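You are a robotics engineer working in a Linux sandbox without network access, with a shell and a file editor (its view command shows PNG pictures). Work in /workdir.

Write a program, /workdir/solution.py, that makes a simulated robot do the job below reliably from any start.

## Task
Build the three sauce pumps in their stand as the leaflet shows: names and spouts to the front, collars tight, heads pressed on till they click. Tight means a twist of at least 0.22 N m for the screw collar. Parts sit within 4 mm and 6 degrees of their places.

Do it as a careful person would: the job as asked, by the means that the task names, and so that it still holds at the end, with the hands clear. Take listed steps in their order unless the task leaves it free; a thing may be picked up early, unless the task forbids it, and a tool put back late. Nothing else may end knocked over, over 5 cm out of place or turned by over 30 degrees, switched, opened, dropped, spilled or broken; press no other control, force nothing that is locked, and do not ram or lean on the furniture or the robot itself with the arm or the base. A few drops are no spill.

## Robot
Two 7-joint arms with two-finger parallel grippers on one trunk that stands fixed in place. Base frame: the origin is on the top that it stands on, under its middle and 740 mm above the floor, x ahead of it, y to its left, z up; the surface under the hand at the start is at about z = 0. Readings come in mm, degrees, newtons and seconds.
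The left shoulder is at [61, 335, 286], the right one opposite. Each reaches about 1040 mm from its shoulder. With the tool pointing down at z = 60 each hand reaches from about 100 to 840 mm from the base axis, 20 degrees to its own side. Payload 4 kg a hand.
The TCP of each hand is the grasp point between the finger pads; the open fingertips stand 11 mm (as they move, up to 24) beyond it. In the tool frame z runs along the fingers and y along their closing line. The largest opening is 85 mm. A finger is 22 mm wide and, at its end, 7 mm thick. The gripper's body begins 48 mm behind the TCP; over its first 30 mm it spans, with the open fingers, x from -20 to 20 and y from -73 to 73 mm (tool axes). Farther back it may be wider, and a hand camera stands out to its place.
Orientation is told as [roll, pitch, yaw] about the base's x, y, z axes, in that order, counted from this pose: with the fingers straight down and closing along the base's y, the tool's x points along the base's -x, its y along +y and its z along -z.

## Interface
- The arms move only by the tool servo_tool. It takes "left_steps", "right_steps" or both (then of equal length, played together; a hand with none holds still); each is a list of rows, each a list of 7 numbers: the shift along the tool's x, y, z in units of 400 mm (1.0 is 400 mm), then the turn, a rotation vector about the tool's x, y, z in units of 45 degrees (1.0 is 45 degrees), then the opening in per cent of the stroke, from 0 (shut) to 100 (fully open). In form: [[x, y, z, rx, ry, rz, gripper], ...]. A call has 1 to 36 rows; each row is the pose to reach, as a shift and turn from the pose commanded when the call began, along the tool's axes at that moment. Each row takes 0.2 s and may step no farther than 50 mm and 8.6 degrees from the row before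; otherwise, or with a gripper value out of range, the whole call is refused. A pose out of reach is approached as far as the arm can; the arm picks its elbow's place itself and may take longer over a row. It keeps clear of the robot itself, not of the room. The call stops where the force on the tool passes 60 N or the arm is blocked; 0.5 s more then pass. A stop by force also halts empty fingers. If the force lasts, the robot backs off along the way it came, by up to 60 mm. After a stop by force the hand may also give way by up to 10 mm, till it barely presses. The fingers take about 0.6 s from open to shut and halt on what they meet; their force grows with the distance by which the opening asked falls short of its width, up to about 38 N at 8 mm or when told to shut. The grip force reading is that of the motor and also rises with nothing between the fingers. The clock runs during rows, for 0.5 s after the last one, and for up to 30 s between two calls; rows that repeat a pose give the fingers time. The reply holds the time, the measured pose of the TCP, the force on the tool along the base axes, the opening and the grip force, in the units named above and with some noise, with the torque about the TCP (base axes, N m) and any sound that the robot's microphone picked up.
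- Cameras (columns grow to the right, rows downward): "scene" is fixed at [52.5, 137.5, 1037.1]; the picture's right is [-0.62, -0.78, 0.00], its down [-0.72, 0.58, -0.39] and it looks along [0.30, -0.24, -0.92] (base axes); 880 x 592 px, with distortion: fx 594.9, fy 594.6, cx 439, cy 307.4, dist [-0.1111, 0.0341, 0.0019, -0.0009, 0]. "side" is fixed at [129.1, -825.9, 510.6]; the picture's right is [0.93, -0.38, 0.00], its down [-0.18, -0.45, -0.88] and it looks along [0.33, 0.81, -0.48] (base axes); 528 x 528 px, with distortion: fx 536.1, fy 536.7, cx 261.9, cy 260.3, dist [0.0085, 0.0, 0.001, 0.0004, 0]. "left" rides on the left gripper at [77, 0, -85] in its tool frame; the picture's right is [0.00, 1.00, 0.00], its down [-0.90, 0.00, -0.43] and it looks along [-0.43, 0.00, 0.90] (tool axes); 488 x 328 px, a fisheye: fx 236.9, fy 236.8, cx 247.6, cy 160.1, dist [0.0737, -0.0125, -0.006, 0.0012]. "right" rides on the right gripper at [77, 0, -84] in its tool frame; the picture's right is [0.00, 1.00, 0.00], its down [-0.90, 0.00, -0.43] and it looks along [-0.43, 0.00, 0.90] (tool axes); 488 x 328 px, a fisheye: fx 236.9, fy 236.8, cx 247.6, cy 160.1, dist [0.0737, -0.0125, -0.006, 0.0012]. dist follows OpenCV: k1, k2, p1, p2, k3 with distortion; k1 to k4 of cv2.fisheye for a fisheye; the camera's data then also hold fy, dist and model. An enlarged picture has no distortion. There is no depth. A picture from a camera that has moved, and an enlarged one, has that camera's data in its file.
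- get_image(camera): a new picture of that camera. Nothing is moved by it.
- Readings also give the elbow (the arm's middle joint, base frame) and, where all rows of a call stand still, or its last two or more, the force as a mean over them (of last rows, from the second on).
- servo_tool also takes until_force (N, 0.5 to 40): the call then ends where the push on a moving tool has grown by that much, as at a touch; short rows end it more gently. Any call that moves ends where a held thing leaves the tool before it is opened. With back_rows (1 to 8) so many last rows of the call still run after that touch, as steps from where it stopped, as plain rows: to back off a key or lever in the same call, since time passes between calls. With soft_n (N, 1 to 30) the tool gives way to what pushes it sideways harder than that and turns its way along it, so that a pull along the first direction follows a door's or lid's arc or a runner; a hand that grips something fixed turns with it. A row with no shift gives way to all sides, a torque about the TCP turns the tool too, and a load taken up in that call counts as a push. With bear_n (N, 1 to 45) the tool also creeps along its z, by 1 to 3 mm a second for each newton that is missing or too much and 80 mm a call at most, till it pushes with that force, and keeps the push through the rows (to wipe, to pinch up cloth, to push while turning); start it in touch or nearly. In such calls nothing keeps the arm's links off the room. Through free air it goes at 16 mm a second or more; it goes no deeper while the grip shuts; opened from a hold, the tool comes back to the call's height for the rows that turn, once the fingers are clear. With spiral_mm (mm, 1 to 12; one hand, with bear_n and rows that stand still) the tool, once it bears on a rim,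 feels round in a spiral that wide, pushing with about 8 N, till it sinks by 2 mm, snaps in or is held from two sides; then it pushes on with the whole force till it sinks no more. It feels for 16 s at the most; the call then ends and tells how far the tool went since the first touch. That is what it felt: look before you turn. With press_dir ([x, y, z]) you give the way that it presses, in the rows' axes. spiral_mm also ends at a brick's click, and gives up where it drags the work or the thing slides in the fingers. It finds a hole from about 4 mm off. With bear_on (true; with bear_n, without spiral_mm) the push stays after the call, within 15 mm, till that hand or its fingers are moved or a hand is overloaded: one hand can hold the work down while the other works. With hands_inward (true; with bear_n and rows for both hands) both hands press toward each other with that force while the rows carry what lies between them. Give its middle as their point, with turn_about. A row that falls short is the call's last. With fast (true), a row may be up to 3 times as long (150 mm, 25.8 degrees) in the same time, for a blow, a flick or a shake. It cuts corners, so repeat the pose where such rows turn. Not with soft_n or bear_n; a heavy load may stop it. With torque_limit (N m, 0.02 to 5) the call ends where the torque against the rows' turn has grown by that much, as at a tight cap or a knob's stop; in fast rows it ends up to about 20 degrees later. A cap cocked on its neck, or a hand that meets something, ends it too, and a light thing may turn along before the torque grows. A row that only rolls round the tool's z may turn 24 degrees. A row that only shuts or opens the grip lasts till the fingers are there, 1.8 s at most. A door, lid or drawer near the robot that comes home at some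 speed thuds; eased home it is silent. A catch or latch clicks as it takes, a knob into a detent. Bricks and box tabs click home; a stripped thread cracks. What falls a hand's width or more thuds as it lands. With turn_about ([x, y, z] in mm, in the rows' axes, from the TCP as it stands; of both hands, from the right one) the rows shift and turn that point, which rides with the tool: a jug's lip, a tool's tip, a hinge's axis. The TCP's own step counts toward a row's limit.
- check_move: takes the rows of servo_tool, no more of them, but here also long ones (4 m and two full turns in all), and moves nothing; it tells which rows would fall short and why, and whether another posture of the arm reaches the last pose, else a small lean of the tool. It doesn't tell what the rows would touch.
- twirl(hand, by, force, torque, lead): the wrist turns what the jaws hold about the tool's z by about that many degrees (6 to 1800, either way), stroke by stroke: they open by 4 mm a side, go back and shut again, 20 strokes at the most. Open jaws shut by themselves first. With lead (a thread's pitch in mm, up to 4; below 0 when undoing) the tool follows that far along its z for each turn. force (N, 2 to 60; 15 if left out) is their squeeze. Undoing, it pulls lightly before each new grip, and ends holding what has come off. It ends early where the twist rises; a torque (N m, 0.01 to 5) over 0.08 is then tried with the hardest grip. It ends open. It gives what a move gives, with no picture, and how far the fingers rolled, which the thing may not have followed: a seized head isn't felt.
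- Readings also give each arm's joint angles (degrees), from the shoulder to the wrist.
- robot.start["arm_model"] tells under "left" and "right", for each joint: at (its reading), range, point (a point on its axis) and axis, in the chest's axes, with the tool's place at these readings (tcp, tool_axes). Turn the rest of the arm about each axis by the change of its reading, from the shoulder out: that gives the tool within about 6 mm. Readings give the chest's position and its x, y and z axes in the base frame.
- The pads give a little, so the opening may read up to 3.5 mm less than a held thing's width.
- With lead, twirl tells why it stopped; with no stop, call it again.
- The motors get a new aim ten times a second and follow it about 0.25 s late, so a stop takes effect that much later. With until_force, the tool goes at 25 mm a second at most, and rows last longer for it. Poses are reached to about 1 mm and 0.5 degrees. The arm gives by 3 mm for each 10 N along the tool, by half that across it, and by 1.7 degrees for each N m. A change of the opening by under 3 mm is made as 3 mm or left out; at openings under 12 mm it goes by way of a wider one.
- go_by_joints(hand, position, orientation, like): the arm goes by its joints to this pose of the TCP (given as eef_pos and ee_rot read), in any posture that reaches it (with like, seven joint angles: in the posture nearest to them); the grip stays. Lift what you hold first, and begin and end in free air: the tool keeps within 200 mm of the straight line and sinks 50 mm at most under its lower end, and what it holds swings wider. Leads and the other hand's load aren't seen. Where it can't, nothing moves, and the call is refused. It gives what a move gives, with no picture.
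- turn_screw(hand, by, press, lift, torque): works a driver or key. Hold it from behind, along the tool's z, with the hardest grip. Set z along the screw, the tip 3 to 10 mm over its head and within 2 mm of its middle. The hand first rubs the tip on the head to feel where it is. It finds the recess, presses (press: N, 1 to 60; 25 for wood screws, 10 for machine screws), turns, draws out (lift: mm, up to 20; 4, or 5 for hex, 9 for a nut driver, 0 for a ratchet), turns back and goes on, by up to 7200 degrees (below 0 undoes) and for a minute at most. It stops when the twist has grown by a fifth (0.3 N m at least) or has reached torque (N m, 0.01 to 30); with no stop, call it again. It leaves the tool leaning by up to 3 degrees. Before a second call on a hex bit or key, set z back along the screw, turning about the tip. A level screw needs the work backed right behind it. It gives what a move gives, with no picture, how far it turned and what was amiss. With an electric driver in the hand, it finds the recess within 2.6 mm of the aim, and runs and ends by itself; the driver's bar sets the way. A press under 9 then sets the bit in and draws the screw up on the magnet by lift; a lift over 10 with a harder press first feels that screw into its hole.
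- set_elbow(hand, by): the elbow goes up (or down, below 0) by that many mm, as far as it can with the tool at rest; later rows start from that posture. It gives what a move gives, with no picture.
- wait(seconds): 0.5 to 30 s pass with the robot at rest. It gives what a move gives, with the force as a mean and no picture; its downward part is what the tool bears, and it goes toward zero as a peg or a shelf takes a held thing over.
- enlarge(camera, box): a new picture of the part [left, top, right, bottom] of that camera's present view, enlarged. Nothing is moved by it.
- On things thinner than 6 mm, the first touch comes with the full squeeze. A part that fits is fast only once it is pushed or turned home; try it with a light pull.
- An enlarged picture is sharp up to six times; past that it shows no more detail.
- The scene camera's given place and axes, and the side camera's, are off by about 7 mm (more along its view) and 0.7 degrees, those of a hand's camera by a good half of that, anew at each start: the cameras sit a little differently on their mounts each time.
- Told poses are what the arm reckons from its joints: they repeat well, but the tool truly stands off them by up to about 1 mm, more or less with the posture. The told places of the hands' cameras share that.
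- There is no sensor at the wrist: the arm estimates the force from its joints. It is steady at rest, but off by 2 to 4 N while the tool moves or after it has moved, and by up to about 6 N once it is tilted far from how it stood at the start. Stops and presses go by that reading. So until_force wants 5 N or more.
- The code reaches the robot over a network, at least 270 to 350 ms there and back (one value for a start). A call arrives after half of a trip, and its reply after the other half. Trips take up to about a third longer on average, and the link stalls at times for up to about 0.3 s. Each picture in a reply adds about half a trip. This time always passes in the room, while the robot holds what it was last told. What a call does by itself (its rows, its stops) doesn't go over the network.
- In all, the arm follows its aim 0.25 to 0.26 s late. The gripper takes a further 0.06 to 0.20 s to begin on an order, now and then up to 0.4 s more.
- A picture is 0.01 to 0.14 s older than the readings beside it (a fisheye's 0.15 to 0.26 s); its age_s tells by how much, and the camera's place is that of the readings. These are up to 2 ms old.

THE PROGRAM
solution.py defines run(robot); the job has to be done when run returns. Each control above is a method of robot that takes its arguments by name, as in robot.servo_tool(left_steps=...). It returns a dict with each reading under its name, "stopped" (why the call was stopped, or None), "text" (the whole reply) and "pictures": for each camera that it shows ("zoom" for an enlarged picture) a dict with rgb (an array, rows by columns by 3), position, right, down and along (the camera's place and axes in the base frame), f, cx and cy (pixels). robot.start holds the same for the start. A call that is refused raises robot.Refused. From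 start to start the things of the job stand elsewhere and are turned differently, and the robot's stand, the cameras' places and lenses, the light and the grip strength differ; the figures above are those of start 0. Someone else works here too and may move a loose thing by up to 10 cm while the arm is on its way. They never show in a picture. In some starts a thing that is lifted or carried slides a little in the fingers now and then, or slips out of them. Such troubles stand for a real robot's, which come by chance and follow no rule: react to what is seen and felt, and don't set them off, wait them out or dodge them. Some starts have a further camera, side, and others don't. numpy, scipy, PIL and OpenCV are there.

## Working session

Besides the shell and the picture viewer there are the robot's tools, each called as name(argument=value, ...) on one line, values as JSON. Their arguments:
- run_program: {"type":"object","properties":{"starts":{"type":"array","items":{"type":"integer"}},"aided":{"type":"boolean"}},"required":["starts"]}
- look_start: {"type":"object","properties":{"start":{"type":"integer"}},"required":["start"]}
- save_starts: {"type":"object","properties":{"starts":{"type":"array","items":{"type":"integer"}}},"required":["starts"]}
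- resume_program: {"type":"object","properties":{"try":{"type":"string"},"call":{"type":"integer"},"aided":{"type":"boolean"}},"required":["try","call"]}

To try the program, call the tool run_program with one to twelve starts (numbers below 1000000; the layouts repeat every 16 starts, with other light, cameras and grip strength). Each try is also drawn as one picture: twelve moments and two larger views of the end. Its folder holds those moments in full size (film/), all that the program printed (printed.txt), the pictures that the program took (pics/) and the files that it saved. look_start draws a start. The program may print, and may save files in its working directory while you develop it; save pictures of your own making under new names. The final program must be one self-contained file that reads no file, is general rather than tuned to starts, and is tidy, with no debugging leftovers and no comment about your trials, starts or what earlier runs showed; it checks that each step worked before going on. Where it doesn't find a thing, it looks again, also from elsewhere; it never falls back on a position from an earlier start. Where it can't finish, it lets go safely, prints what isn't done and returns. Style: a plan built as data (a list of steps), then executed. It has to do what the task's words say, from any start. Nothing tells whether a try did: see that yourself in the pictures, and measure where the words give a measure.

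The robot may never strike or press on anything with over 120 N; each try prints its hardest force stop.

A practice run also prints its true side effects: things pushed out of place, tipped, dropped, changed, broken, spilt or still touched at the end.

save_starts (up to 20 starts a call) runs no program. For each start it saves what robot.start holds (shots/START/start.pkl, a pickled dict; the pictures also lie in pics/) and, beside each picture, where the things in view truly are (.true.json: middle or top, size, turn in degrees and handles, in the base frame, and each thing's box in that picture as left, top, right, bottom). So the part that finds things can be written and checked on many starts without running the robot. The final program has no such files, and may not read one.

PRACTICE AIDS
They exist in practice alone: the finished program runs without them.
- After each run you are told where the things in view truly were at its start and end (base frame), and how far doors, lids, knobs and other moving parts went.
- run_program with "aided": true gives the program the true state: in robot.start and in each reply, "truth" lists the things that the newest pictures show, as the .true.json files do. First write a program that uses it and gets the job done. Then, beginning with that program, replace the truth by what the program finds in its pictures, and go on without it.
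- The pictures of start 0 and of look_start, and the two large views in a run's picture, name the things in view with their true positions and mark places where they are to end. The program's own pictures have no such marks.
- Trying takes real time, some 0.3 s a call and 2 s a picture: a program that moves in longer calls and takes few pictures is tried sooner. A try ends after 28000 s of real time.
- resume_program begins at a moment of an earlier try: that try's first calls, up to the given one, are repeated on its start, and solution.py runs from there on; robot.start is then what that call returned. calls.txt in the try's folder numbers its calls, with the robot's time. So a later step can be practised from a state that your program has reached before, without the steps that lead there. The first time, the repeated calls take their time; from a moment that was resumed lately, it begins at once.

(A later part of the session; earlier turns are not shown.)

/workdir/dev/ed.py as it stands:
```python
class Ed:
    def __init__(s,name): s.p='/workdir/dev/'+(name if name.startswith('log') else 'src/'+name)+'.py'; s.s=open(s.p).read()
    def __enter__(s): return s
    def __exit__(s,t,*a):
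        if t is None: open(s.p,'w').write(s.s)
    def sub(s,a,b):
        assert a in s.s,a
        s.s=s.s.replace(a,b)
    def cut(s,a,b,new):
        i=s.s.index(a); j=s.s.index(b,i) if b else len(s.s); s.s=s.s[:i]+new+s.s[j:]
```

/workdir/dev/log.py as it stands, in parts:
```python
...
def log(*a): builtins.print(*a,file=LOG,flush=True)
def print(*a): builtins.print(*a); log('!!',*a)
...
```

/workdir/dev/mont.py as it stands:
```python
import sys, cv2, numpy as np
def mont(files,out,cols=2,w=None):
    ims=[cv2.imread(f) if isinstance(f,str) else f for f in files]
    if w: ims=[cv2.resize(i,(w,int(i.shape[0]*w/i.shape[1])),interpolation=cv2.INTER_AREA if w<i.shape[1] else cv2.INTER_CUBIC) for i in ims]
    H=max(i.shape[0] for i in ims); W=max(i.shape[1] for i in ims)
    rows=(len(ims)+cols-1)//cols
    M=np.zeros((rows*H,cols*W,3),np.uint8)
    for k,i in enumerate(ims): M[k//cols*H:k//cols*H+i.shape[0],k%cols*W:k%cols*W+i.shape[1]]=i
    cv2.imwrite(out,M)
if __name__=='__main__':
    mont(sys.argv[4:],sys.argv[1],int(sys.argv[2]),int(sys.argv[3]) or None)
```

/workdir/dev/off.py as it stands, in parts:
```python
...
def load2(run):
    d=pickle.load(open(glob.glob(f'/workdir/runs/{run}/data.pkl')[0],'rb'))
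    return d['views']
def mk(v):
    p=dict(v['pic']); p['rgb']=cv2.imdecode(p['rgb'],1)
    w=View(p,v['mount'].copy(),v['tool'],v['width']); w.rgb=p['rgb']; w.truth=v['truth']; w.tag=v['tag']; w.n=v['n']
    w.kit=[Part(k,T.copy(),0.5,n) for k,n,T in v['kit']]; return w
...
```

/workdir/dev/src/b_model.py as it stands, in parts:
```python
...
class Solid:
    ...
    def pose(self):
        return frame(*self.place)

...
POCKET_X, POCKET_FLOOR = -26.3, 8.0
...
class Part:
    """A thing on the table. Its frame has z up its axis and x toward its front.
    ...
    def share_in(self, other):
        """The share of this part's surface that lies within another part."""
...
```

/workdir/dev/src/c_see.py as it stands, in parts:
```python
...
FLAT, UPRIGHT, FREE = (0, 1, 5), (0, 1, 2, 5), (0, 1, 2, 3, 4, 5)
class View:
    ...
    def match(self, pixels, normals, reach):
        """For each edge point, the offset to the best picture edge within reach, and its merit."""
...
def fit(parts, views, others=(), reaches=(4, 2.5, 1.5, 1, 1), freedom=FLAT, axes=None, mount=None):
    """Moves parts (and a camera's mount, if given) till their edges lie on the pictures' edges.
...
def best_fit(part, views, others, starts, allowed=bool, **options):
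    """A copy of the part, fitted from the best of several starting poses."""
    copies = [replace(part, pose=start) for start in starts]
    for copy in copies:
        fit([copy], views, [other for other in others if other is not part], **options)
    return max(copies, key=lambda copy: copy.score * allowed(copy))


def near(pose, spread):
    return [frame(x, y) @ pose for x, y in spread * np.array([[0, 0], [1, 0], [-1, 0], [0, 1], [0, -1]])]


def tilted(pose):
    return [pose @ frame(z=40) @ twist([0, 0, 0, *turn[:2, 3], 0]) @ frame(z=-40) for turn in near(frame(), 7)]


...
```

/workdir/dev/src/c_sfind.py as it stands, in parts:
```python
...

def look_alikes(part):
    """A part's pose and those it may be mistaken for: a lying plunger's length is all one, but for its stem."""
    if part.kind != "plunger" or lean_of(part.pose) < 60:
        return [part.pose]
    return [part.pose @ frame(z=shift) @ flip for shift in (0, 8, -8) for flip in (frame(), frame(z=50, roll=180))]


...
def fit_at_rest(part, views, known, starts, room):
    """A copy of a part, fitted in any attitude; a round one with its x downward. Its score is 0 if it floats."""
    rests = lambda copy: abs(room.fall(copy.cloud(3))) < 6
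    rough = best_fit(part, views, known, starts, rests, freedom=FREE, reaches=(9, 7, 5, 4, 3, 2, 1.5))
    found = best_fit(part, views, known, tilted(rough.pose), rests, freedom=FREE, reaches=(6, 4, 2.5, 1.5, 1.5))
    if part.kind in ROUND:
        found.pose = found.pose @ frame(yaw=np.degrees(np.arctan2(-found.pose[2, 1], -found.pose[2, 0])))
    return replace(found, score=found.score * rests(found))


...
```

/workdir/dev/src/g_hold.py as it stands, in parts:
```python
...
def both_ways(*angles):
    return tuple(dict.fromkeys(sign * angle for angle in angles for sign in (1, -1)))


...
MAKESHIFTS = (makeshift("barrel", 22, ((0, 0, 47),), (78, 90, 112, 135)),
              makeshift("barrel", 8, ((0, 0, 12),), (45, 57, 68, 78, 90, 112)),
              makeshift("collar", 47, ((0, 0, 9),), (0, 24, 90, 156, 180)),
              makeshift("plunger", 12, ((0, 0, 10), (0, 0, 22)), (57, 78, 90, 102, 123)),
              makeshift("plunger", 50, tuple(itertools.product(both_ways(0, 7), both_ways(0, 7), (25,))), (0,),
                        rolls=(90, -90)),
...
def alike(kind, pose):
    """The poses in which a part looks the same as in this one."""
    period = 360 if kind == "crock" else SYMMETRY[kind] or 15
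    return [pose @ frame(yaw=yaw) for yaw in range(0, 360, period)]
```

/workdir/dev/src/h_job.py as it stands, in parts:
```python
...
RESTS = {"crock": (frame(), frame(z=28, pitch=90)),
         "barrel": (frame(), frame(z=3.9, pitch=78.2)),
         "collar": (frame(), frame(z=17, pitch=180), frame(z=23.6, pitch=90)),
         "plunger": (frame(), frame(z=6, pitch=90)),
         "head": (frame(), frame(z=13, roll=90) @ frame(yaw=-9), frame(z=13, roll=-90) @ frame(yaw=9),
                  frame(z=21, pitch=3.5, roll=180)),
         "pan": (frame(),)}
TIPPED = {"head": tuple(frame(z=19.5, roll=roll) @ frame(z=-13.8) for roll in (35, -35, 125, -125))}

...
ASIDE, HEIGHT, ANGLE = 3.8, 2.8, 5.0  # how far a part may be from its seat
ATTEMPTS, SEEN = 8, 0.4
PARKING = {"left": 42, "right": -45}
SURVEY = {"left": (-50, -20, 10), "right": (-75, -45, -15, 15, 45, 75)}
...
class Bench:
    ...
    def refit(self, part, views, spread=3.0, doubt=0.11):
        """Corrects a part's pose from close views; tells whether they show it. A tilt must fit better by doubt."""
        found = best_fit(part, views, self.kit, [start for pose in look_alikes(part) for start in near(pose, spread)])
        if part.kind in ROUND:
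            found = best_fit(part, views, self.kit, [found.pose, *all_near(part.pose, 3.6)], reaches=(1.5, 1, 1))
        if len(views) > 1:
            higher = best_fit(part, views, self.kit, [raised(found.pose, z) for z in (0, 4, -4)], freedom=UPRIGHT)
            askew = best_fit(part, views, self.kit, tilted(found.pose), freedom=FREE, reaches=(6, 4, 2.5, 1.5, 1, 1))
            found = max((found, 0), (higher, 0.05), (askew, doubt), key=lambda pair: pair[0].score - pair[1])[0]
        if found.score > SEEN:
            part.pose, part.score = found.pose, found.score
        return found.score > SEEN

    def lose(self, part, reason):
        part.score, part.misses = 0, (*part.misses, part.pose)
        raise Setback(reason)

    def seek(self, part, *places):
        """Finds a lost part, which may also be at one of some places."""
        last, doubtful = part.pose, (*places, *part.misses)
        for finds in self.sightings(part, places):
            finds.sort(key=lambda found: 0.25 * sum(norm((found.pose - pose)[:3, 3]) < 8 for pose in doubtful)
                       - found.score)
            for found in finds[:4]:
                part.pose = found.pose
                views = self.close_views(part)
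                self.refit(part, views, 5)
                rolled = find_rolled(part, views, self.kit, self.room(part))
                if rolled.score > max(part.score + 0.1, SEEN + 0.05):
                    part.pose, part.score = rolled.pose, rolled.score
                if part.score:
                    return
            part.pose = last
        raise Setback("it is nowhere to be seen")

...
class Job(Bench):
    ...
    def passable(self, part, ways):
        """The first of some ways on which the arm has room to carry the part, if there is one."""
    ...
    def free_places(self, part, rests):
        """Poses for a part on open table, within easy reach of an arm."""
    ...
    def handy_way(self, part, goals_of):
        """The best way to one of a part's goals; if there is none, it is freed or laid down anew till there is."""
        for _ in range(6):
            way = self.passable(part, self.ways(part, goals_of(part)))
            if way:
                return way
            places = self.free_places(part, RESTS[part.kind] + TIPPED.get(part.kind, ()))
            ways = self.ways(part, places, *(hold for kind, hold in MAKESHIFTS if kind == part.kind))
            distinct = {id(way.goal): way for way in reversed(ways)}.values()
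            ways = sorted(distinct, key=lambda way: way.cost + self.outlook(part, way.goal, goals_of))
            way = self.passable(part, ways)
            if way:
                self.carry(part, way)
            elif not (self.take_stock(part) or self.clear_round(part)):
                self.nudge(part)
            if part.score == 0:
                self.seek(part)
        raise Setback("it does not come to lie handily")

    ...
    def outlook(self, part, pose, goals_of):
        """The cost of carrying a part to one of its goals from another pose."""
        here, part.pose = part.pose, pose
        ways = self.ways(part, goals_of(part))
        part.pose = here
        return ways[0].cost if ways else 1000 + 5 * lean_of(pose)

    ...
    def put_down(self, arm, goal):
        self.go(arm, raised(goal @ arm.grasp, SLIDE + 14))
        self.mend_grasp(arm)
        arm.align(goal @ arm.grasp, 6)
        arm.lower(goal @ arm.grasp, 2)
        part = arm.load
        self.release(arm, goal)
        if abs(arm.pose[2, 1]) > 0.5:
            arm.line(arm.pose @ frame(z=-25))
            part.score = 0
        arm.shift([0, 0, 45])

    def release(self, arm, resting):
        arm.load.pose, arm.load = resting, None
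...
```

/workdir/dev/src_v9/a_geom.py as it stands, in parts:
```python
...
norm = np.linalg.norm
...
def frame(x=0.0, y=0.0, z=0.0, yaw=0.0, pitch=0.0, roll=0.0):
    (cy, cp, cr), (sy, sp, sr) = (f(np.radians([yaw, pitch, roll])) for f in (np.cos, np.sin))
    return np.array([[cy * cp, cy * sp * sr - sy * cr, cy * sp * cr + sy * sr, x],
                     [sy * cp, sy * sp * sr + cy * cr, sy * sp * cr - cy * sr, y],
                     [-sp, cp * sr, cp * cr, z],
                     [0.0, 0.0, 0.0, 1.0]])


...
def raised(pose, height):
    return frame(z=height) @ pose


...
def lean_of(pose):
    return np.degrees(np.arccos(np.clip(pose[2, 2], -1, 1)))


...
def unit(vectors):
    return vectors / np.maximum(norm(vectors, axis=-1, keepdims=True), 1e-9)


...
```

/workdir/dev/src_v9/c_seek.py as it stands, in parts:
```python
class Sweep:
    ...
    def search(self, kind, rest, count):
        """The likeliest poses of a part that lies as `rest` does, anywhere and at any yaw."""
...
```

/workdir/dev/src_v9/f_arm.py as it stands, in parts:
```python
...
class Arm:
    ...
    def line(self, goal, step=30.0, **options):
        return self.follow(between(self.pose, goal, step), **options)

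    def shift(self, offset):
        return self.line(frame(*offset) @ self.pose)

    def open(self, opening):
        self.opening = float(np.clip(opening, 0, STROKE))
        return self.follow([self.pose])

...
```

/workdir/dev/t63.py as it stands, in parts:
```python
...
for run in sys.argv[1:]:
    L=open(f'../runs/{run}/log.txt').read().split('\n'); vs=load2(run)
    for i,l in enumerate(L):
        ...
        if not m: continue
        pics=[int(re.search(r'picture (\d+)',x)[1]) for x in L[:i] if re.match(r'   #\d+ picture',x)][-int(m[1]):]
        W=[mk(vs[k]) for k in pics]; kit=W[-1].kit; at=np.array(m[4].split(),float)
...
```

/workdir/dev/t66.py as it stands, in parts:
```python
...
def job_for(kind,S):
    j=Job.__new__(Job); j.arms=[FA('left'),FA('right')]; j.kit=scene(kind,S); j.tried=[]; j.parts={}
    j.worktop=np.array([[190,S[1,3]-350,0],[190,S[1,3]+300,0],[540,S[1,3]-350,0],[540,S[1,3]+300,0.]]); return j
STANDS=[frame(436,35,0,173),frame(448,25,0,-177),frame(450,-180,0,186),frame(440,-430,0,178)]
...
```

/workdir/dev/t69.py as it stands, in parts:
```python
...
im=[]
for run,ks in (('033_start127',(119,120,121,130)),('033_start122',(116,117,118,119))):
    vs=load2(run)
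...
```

View /workdir/dev/o.png

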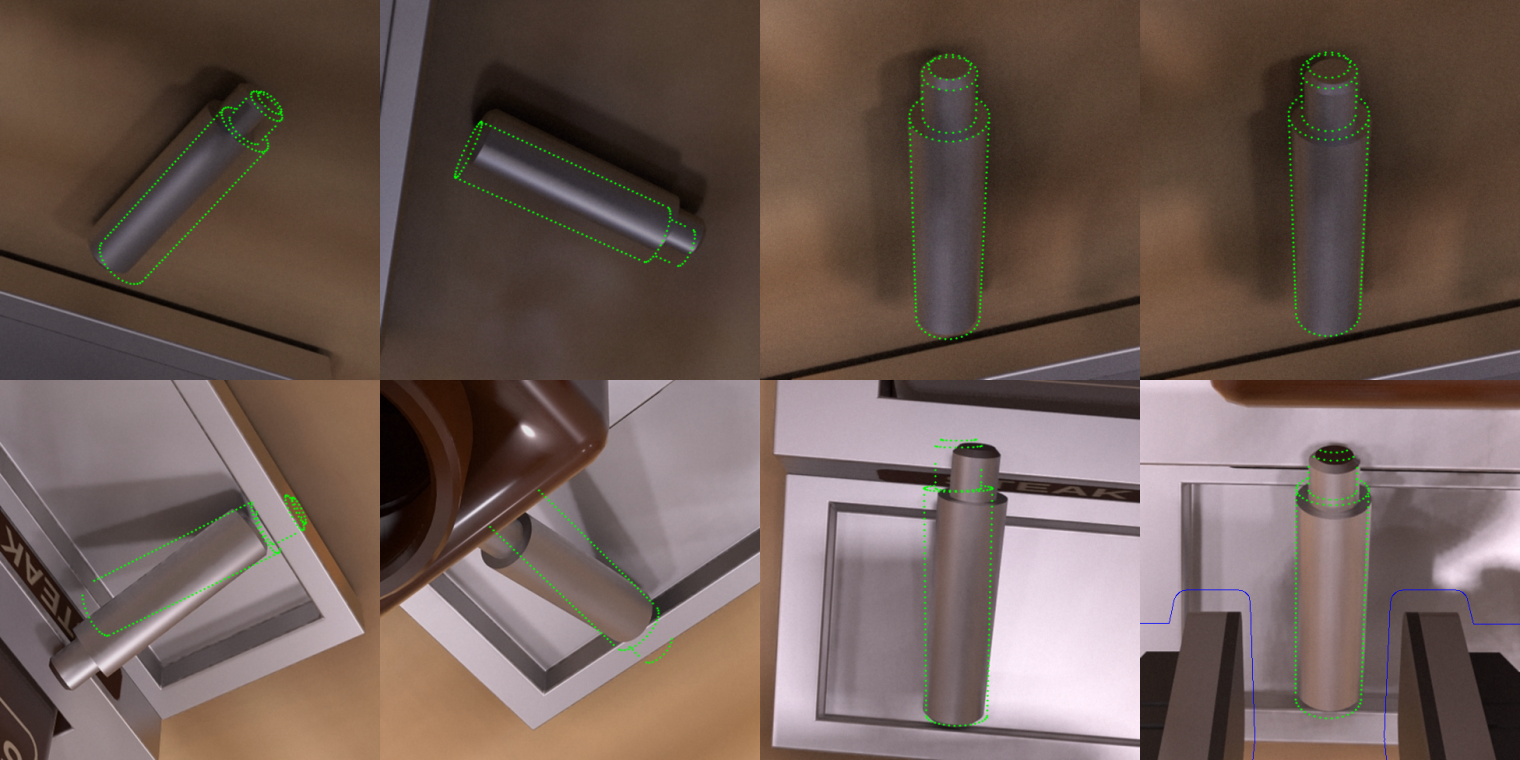

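```bash
cd /workdir; grep "put_down/lower\|pick/lower" runs/033_start122/log.txt | sed -n '8,14p' | sed 's/  */ /g' | cut -c1-150; echo; grep "put_down/lower" runs/021_start91/log.txt runs/021_start95/log.txt runs/025_start110/log.txt | sed 's/  */ /g' | cut -c1-170; cd dev; cat > t70.py <<'E'
from off import *
import re
rng=np.random.default_rng(0)
for run in ('033_start127','033_start113','033_start110','026_start73'):
    L=open(f'../runs/{run}/log.txt').read().split('\n'); vs=load2(run)
    for i,l in enumerate(L):
        m=re.match(r'  refit (\w+) (\d) (\w+) (plunger) \[(.*?)\] yaw \S+ lean (\S+)',l)
        if not m or float(m[6])<60 or m[2]=='0': continue
        pics=[int(re.search(r'picture (\d+)',x)[1]) for x in L[:i] if re.match(r'   #\d+ picture',x)][-int(m[2]):]
        W=[mk(vs[k]) for k in pics]; kit=W[-1].kit; at=np.array(m[5].split(),float)
        part=min((p for p in kit if p.name==m[4]),key=lambda p:norm(p.pose[:3,3]-at))
        sc=lambda T:best_fit(part,W,kit,[s for q in look_alikes(replace(part,pose=T)) for s in near(q,5)]).score
        side=unit(np.cross(part.pose[:3,2],[0,0,1]))
        print(run,m[1],pics,m[3],'here %.2f'%sc(part.pose),'aside',[round(float(sc(frame(*side*d)@part.pose)),2) for d in (-24,24)],'noise',[round(w.noise,4) for w in W],flush=True)
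E
OMP_NUM_THREADS=1 python t70.py
```

```text
 #366 l pick/lower servo 7 {'until_force': 7} t 1059 [ 246. -110. 26.3] [-0.8 1.5 67.5] F [ 0.6 1.6 -0.5] w 25.7 q [ 69 43 4 102 -6 34 51] 
 #373 l put_down/lower servo 5 {'until_force': 7} t 1072 [ 494.5 -135.4 28.5] [-54.8 -0.1 119.7] F [-1.4 1. 1.7] w 7.8 q [ 78 72 19 62 39 65 -33] 
 #403 r pick/lower servo 7 {'until_force': 7} t 1191 [ 517.4 -129. 26.1] [ -0.5 -1.7 -63.6] F [1.9 0.4 0.4] w 25.1 q [ 17 47 -12 94 16 41 79] 
 #412 r put_down/lower servo 3 {'until_force': 7} t 1205 [ 266.7 -115.9 28.6] [ -55. 0.1 -119.9] F [ 1.8 -1.3 -3.1] w 7.8 q [ -2 60 -20 107 -21 59 64]
 #442 l pick/lower servo 8 {'until_force': 7} t 1326 [249.9 -93.5 26.4] [ 0.8 0.6 -116.6] F [-0.9 1. -0.6] w 26.0 q [ 79 44 20 104 -21 36 -111] 
 #451 l put_down/lower servo 3 {'until_force': 7} t 1342 [ 490.7 -128.8 29.6] [-55.2 0.1 116.9] F [-1.8 1.1 0.4] w 7.8 q [ 81 70 22 68 40 60 -34] 
 #477 r pick/lower servo 7 {'until_force': 7} t 1448 [ 500.8 -104.2 27. ] [ -0.4 -1.6 127.3] F [ 1.6 1.3 -0.2] w 25.1 q [ 34 45 12 97 -16 40 -65] 

runs/021_start91/log.txt: #309 r put_down/lower servo 5 {'until_force': 7} t 842 [275.8 -23.1 95. ] [ 0.9 -57. -75.9] F [0.9 0.9 3.5] w 20.0 q [73 60 -4 77 27 96 17] 
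runs/021_start91/log.txt: #360 r put_down/lower servo 3 {'until_force': 7} t 990 [271.5 -25. 96. ] [ 0.1 -57. -60.3] F [0. 1.5 5.9] w 20.0 q [ 65 61 -28 86 46 99 7] 
runs/021_start91/log.txt: #830 l put_down/lower servo 3 {'until_force': 7} t 2393 [489.9 362.4 38.1] [-55.2 -0.1 178. ] F [0.4 1.4 0.7] w 7.1 q [ 33 58 8 100 48 62 -64] s
runs/021_start91/log.txt: #963 r put_down/lower servo 4 {'until_force': 7} t 2684 [466.6 376.6 30.6] [ 54.9 -0.1 -60.3] F [ 0. -1.8 3.1] w 7.6 q [ 81 70 19 68 78 22 -31] 
runs/021_start95/log.txt: #160 l put_down/lower servo 3 {'until_force': 7} t 443 [499.9 279.5 32.1] [-0.1 0.1 90.1] F [-1.3 -1.5 3. ] w 56.0 q [ -3 42 -14 106 17 34 68] 
runs/021_start95/log.txt: #182 r put_down/lower servo 3 {'until_force': 7} t 492 [304.1 13.7 55.1] [ 0. -57. 119.9] F [0.1 1.4 1.9] w 56.0 q [ -1 58 -27 116 -56 40 -23] s
runs/021_start95/log.txt: #628 l put_down/lower servo 5 {'until_force': 7} t 1803 [223.3 144.4 30.3] [ -54.8 -0.3 -179.8] F [-0.9 -1.1 2. ] w 7.6 q [ 88 62 30 102 -3 71 -
runs/021_start95/log.txt: #663 r put_down/lower servo 3 {'until_force': 7} t 1902 [229.4 70.8 31.2] [ -55.5 0.4 -150.1] F [0.3 0.9 2.9] w 7.6 q [ 24 57 -10 124 -90 47 92]
runs/025_start110/log.txt: #573 r put_down/lower servo 5 {'until_force': 7} t 1365 [ 243.9 -723.6 29.4] [-54.7 0. -29.1] F [2.2 1.7 0.3] w 7.3 q [-24 56 8 124 88 48 91] 
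runs/025_start110/log.txt: #681 r put_down/lower servo 5 {'until_force': 7} t 1596 [ 482.2 -200.7 35.5] [ 0.1 -11.9 179.8] F [0.1 0.8 5.1] w 3.2 q [ -1 49 -26 94 19 54 -3
033_start127 seek [119, 120] True here 0.49 aside [0.24, 0.13] noise [0.0177, 0.0196]
033_start127 pick [121] False here 0.40 aside [0.13, 0.15] noise [0.0228]
033_start127 seek [128, 129] True here 0.43 aside [0.25, 0.14] noise [0.0175, 0.0185]
033_start127 pick [130] False here 0.38 aside [0.13, 0.15] noise [0.0247]
026_start73 inspect [6, 7] True here 0.53 aside [0.26, 0.1] noise [0.0147, 0.0169]
026_start73 inspect [20, 21] True here 0.28 aside [0.14, 0.2] noise [0.012, 0.0132]
026_start73 pick [22] True here 0.54 aside [0.12, 0.22] noise [0.0124]
026_start73 pick [22, 23] True here 0.47 aside [0.12, 0.16] noise [0.0124, 0.014]
026_start73 pick [24] True here 0.59 aside [0.11, 0.2] noise [0.0129]
026_start73 pick [24, 25] True here 0.69 aside [0.12, 0.15] noise [0.0129, 0.0141]
```

```bash
cd /workdir/dev; python - <<'E'
from ed import Ed
with Ed('c_see') as e:
    e.sub('''        fit([copy], views, [other for other in others if other is not part], **options)
    return max(copies, key=lambda copy: copy.score * allowed(copy))
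''','''        fit([copy], views, [other for other in others if other is not part], **options)
        copy.score *= allowed(copy)
    return max(copies, key=lambda copy: copy.score)
''')
    e.sub('''"""A copy of the part, fitted from the best of several starting poses."""''','''"""A copy of the part, fitted from the best of several starting poses. One that isn't allowed scores 0."""''')
with Ed('c_sfind') as e:
    e.sub('''    return replace(found, score=found.score * rests(found))
''','''    return found
''')
    e.sub('''fitted in any attitude; a round one with its x downward. Its score is 0 if it floats."""''','''fitted in any attitude in which it rests on something; a round one with its x downward."""''')
    e.sub('''def look_alikes(part):
    """A part's pose and those it may be mistaken for: a lying plunger's length is all one, but for its stem."""
    if part.kind != "plunger" or lean_of(part.pose) < 60:
        return [part.pose]
''','''def is_faint(part):
    """Whether a part is hard to make out: a lying plunger mirrors the table."""
    return part.kind == "plunger" and lean_of(part.pose) > 60


def look_alikes(part):
    """A part's pose and those it may be mistaken for: a lying plunger's length is all one, but for its stem."""
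    if not is_faint(part):
        return [part.pose]
''')
with Ed('h_job') as e:
    e.cut('''        if len(views) > 1:
            higher =''','''    def lose(''','''        if len(views) > 1:
            overlap = lambda copy: sum(copy.share_in(other) for other in self.kit if other is not part)
            fits_in = lambda copy: overlap(copy) < 2 * overlap(part) + 0.2
            higher = best_fit(part, views, self.kit, [raised(found.pose, z) for z in (0, 4, -4)], fits_in,
                              freedom=UPRIGHT)
            askew = best_fit(part, views, self.kit, tilted(found.pose), fits_in,
                             freedom=FREE, reaches=(6, 4, 2.5, 1.5, 1, 1))
            found = max((found, 0), (higher, 0.05), (askew, doubt), key=lambda pair: pair[0].score - pair[1])[0]
        seen = found.score > (FAINTLY_SEEN if is_faint(part) else SEEN)
        if seen:
            part.pose, part.score = found.pose, found.score
        return seen

''')
    e.sub("ATTEMPTS, SEEN = 8, 0.4\n","ATTEMPTS, SEEN, FAINTLY_SEEN = 8, 0.4, 0.32\n")
    e.sub("rolled.score > max(part.score + 0.1, SEEN + 0.05)","rolled.score > max(part.score, SEEN) + 0.05")
    e.sub("for roll in (35, -35, 125, -125))","for roll in both_ways(35, 108, 125))")
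E
grep -n "^def both_ways\|^TIPPED" src/*.py; cat > t71.py <<'E'
from t66 import *
for si,xy in ((0,(261,-73)),(3,(300,-150)),(2,(330,100))):
  for yaw in (0,100,200):
    S=STANDS[si]; j=job_for('head',S); part=Part('head',frame(*xy,yaw=yaw)@RESTS['head'][3],0.5,'head'); j.kit.append(part); t=time.time()
    goals_of=lambda p:alike('head',S@frame(POCKET_X,0,130))
    places=j.free_places(part,RESTS['head']+TIPPED['head'])
    ways=j.ways(part,places,*(h for k,h in MAKESHIFTS if k=='head')); t1=time.time()-t
    distinct={id(w.goal):w for w in reversed(ways)}.values()
    ways=sorted(distinct,key=lambda w:w.cost+j.outlook(part,w.goal,goals_of)); w=j.passable(part,ways)
    print(si,yaw,'cost %.0f width %.1f goal lean %.0f pick lean %.0f put lean %.0f'%(w.cost,w.width,lean_of(w.goal),180-lean_of(part.pose@w.grasp),180-lean_of(w.goal@w.grasp)),'%.0f+%.0fs'%(t1,time.time()-t-t1),flush=True)
E
OMP_NUM_THREADS=1 timeout 560 python t71.py
```

```text
src/g_hold.py:5:def both_ways(*angles):
src/h_job.py:32:TIPPED = {"head": tuple(frame(z=19.5, roll=roll) @ frame(z=-13.8) for roll in both_ways(35, 108, 125))}
0 0 cost 30 width 7.5 goal lean 125 pick lean 4 put lean 55 10+12s
0 100 cost 33 width 7.5 goal lean 125 pick lean 4 put lean 55 9+12s
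0 200 cost 33 width 7.5 goal lean 125 pick lean 4 put lean 55 7+11s
3 0 cost 40 width 7.5 goal lean 125 pick lean 4 put lean 55 8+11s
3 100 cost 38 width 26.0 goal lean 125 pick lean 42 put lean 46 7+11s
3 200 cost 44 width 7.5 goal lean 125 pick lean 4 put lean 55 5+10s
2 0 cost 39 width 7.5 goal lean 125 pick lean 4 put lean 55 10+12s
2 100 cost 38 width 26.0 goal lean 125 pick lean 42 put lean 46 10+12s
2 200 cost 37 width 7.5 goal lean 125 pick lean 4 put lean 55 11+13s
```

```bash
cd /workdir/dev; python - <<'E'
from ed import Ed
with Ed('h_job') as e:
    e.sub('''TIPPED = {"head": tuple(frame(z=19.5, roll=roll) @ frame(z=-13.8) for roll in both_ways(35, 108, 125))}
''','''TIPPED = {"head": (*(frame(z=19.5, roll=roll) @ frame(z=-13.8) for roll in both_ways(35, 125)),
                   *(frame(z=13, roll=90 * sign) @ frame(yaw=60 * sign) for sign in (1, -1)))}
''')
    e.sub('''            places = self.free_places(part, RESTS[part.kind] + TIPPED.get(part.kind, ()))
''','''            tipped = [pose for pose in TIPPED.get(part.kind, ()) if lean_of(pose) < lean_of(part.pose) - 30]
            places = self.free_places(part, [*RESTS[part.kind], *tipped])
''')
    e.sub('''            arm.line(arm.pose @ frame(z=-25))
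            part.score = 0
        arm.shift([0, 0, 45])
''','''            arm.line(arm.pose @ frame(z=-25))
        if abs(arm.pose[2, 1]) > 0.5 or (part.kind in TIPPED and lean_of(goal) > 8):
            part.score = 0
        arm.shift([0, 0, 45])
''')
E
sed -i 's/for yaw in (0,100,200)/for yaw in (0,90,180,270)/' t71.py; OMP_NUM_THREADS=1 timeout 560 python t71.py
```

```text
0 0 cost 57 width 26.0 goal lean 90 pick lean 48 put lean 45 8+16s
0 90 cost 70 width 26.0 goal lean 90 pick lean 48 put lean 47 7+16s
0 180 cost 95 width 26.0 goal lean 90 pick lean 48 put lean 45 6+12s
0 270 cost 74 width 26.0 goal lean 90 pick lean 48 put lean 45 4+13s
3 0 cost 58 width 26.0 goal lean 90 pick lean 48 put lean 45 7+15s
3 90 cost 104 width 26.0 goal lean 90 pick lean 48 put lean 45 7+15s
3 180 cost 41 width 26.0 goal lean 125 pick lean 42 put lean 46 5+9s
3 270 cost 65 width 26.0 goal lean 90 pick lean 48 put lean 47 5+13s
2 0 cost 78 width 26.0 goal lean 90 pick lean 48 put lean 45 11+23s
2 90 cost 101 width 26.0 goal lean 90 pick lean 48 put lean 45 10+18s
2 180 cost 104 width 26.0 goal lean 90 pick lean 48 put lean 45 11+16s
2 270 cost 55 width 26.0 goal lean 90 pick lean 48 put lean 47 10+20s
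```

```bash
cd /workdir; ls; ls -la dev/src; wc -l dev/src/*.py; cat dev/mk.sh; ls runs | tail -20
```

```text
__pycache__
dev
log.txt
pics
runs
shots
solution.py
start0
v
total 120
drwxr-xr-x 2 agent agent  4096 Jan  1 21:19 .
drwxr-xr-x 4 agent agent  4096 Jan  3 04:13 ..
-rw-r--r-- 1 agent agent  2003 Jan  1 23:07 a_geom.py
-rw-r--r-- 1 agent agent 10044 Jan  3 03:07 b_model.py
-rw-r--r-- 1 agent agent  9378 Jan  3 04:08 c_see.py
-rw-r--r-- 1 agent agent  5114 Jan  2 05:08 c_seek.py
-rw-r--r-- 1 agent agent  8728 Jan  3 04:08 c_sfind.py
-rw-r--r-- 1 agent agent  3106 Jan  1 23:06 d_kin.py
-rw-r--r-- 1 agent agent  6419 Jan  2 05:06 e_room.py
-rw-r--r-- 1 agent agent  7987 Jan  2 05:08 f_arm.py
-rw-r--r-- 1 agent agent  6778 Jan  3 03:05 g_hold.py
-rw-r--r-- 1 agent agent 35432 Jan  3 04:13 h_job.py
   67 dev/src/a_geom.py
  207 dev/src/b_model.py
  184 dev/src/c_see.py
   80 dev/src/c_seek.py
  163 dev/src/c_sfind.py
   62 dev/src/d_kin.py
  109 dev/src/e_room.py
  171 dev/src/f_arm.py
  132 dev/src/g_hold.py
  721 dev/src/h_job.py
 1896 total
cd /workdir && cat dev/src/*.py "$@" > solution.py && python3 -m py_compile solution.py && wc -l solution.py
029_start118
029_start119
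029_start120
029_start121
029_start122
029_start123
030_start109
031_start124
031_start125
031_start126
031_start127
031_start128
031_start129
031_start130
031_start133
032_start127
033_start110
033_start113
033_start122
033_start127
```

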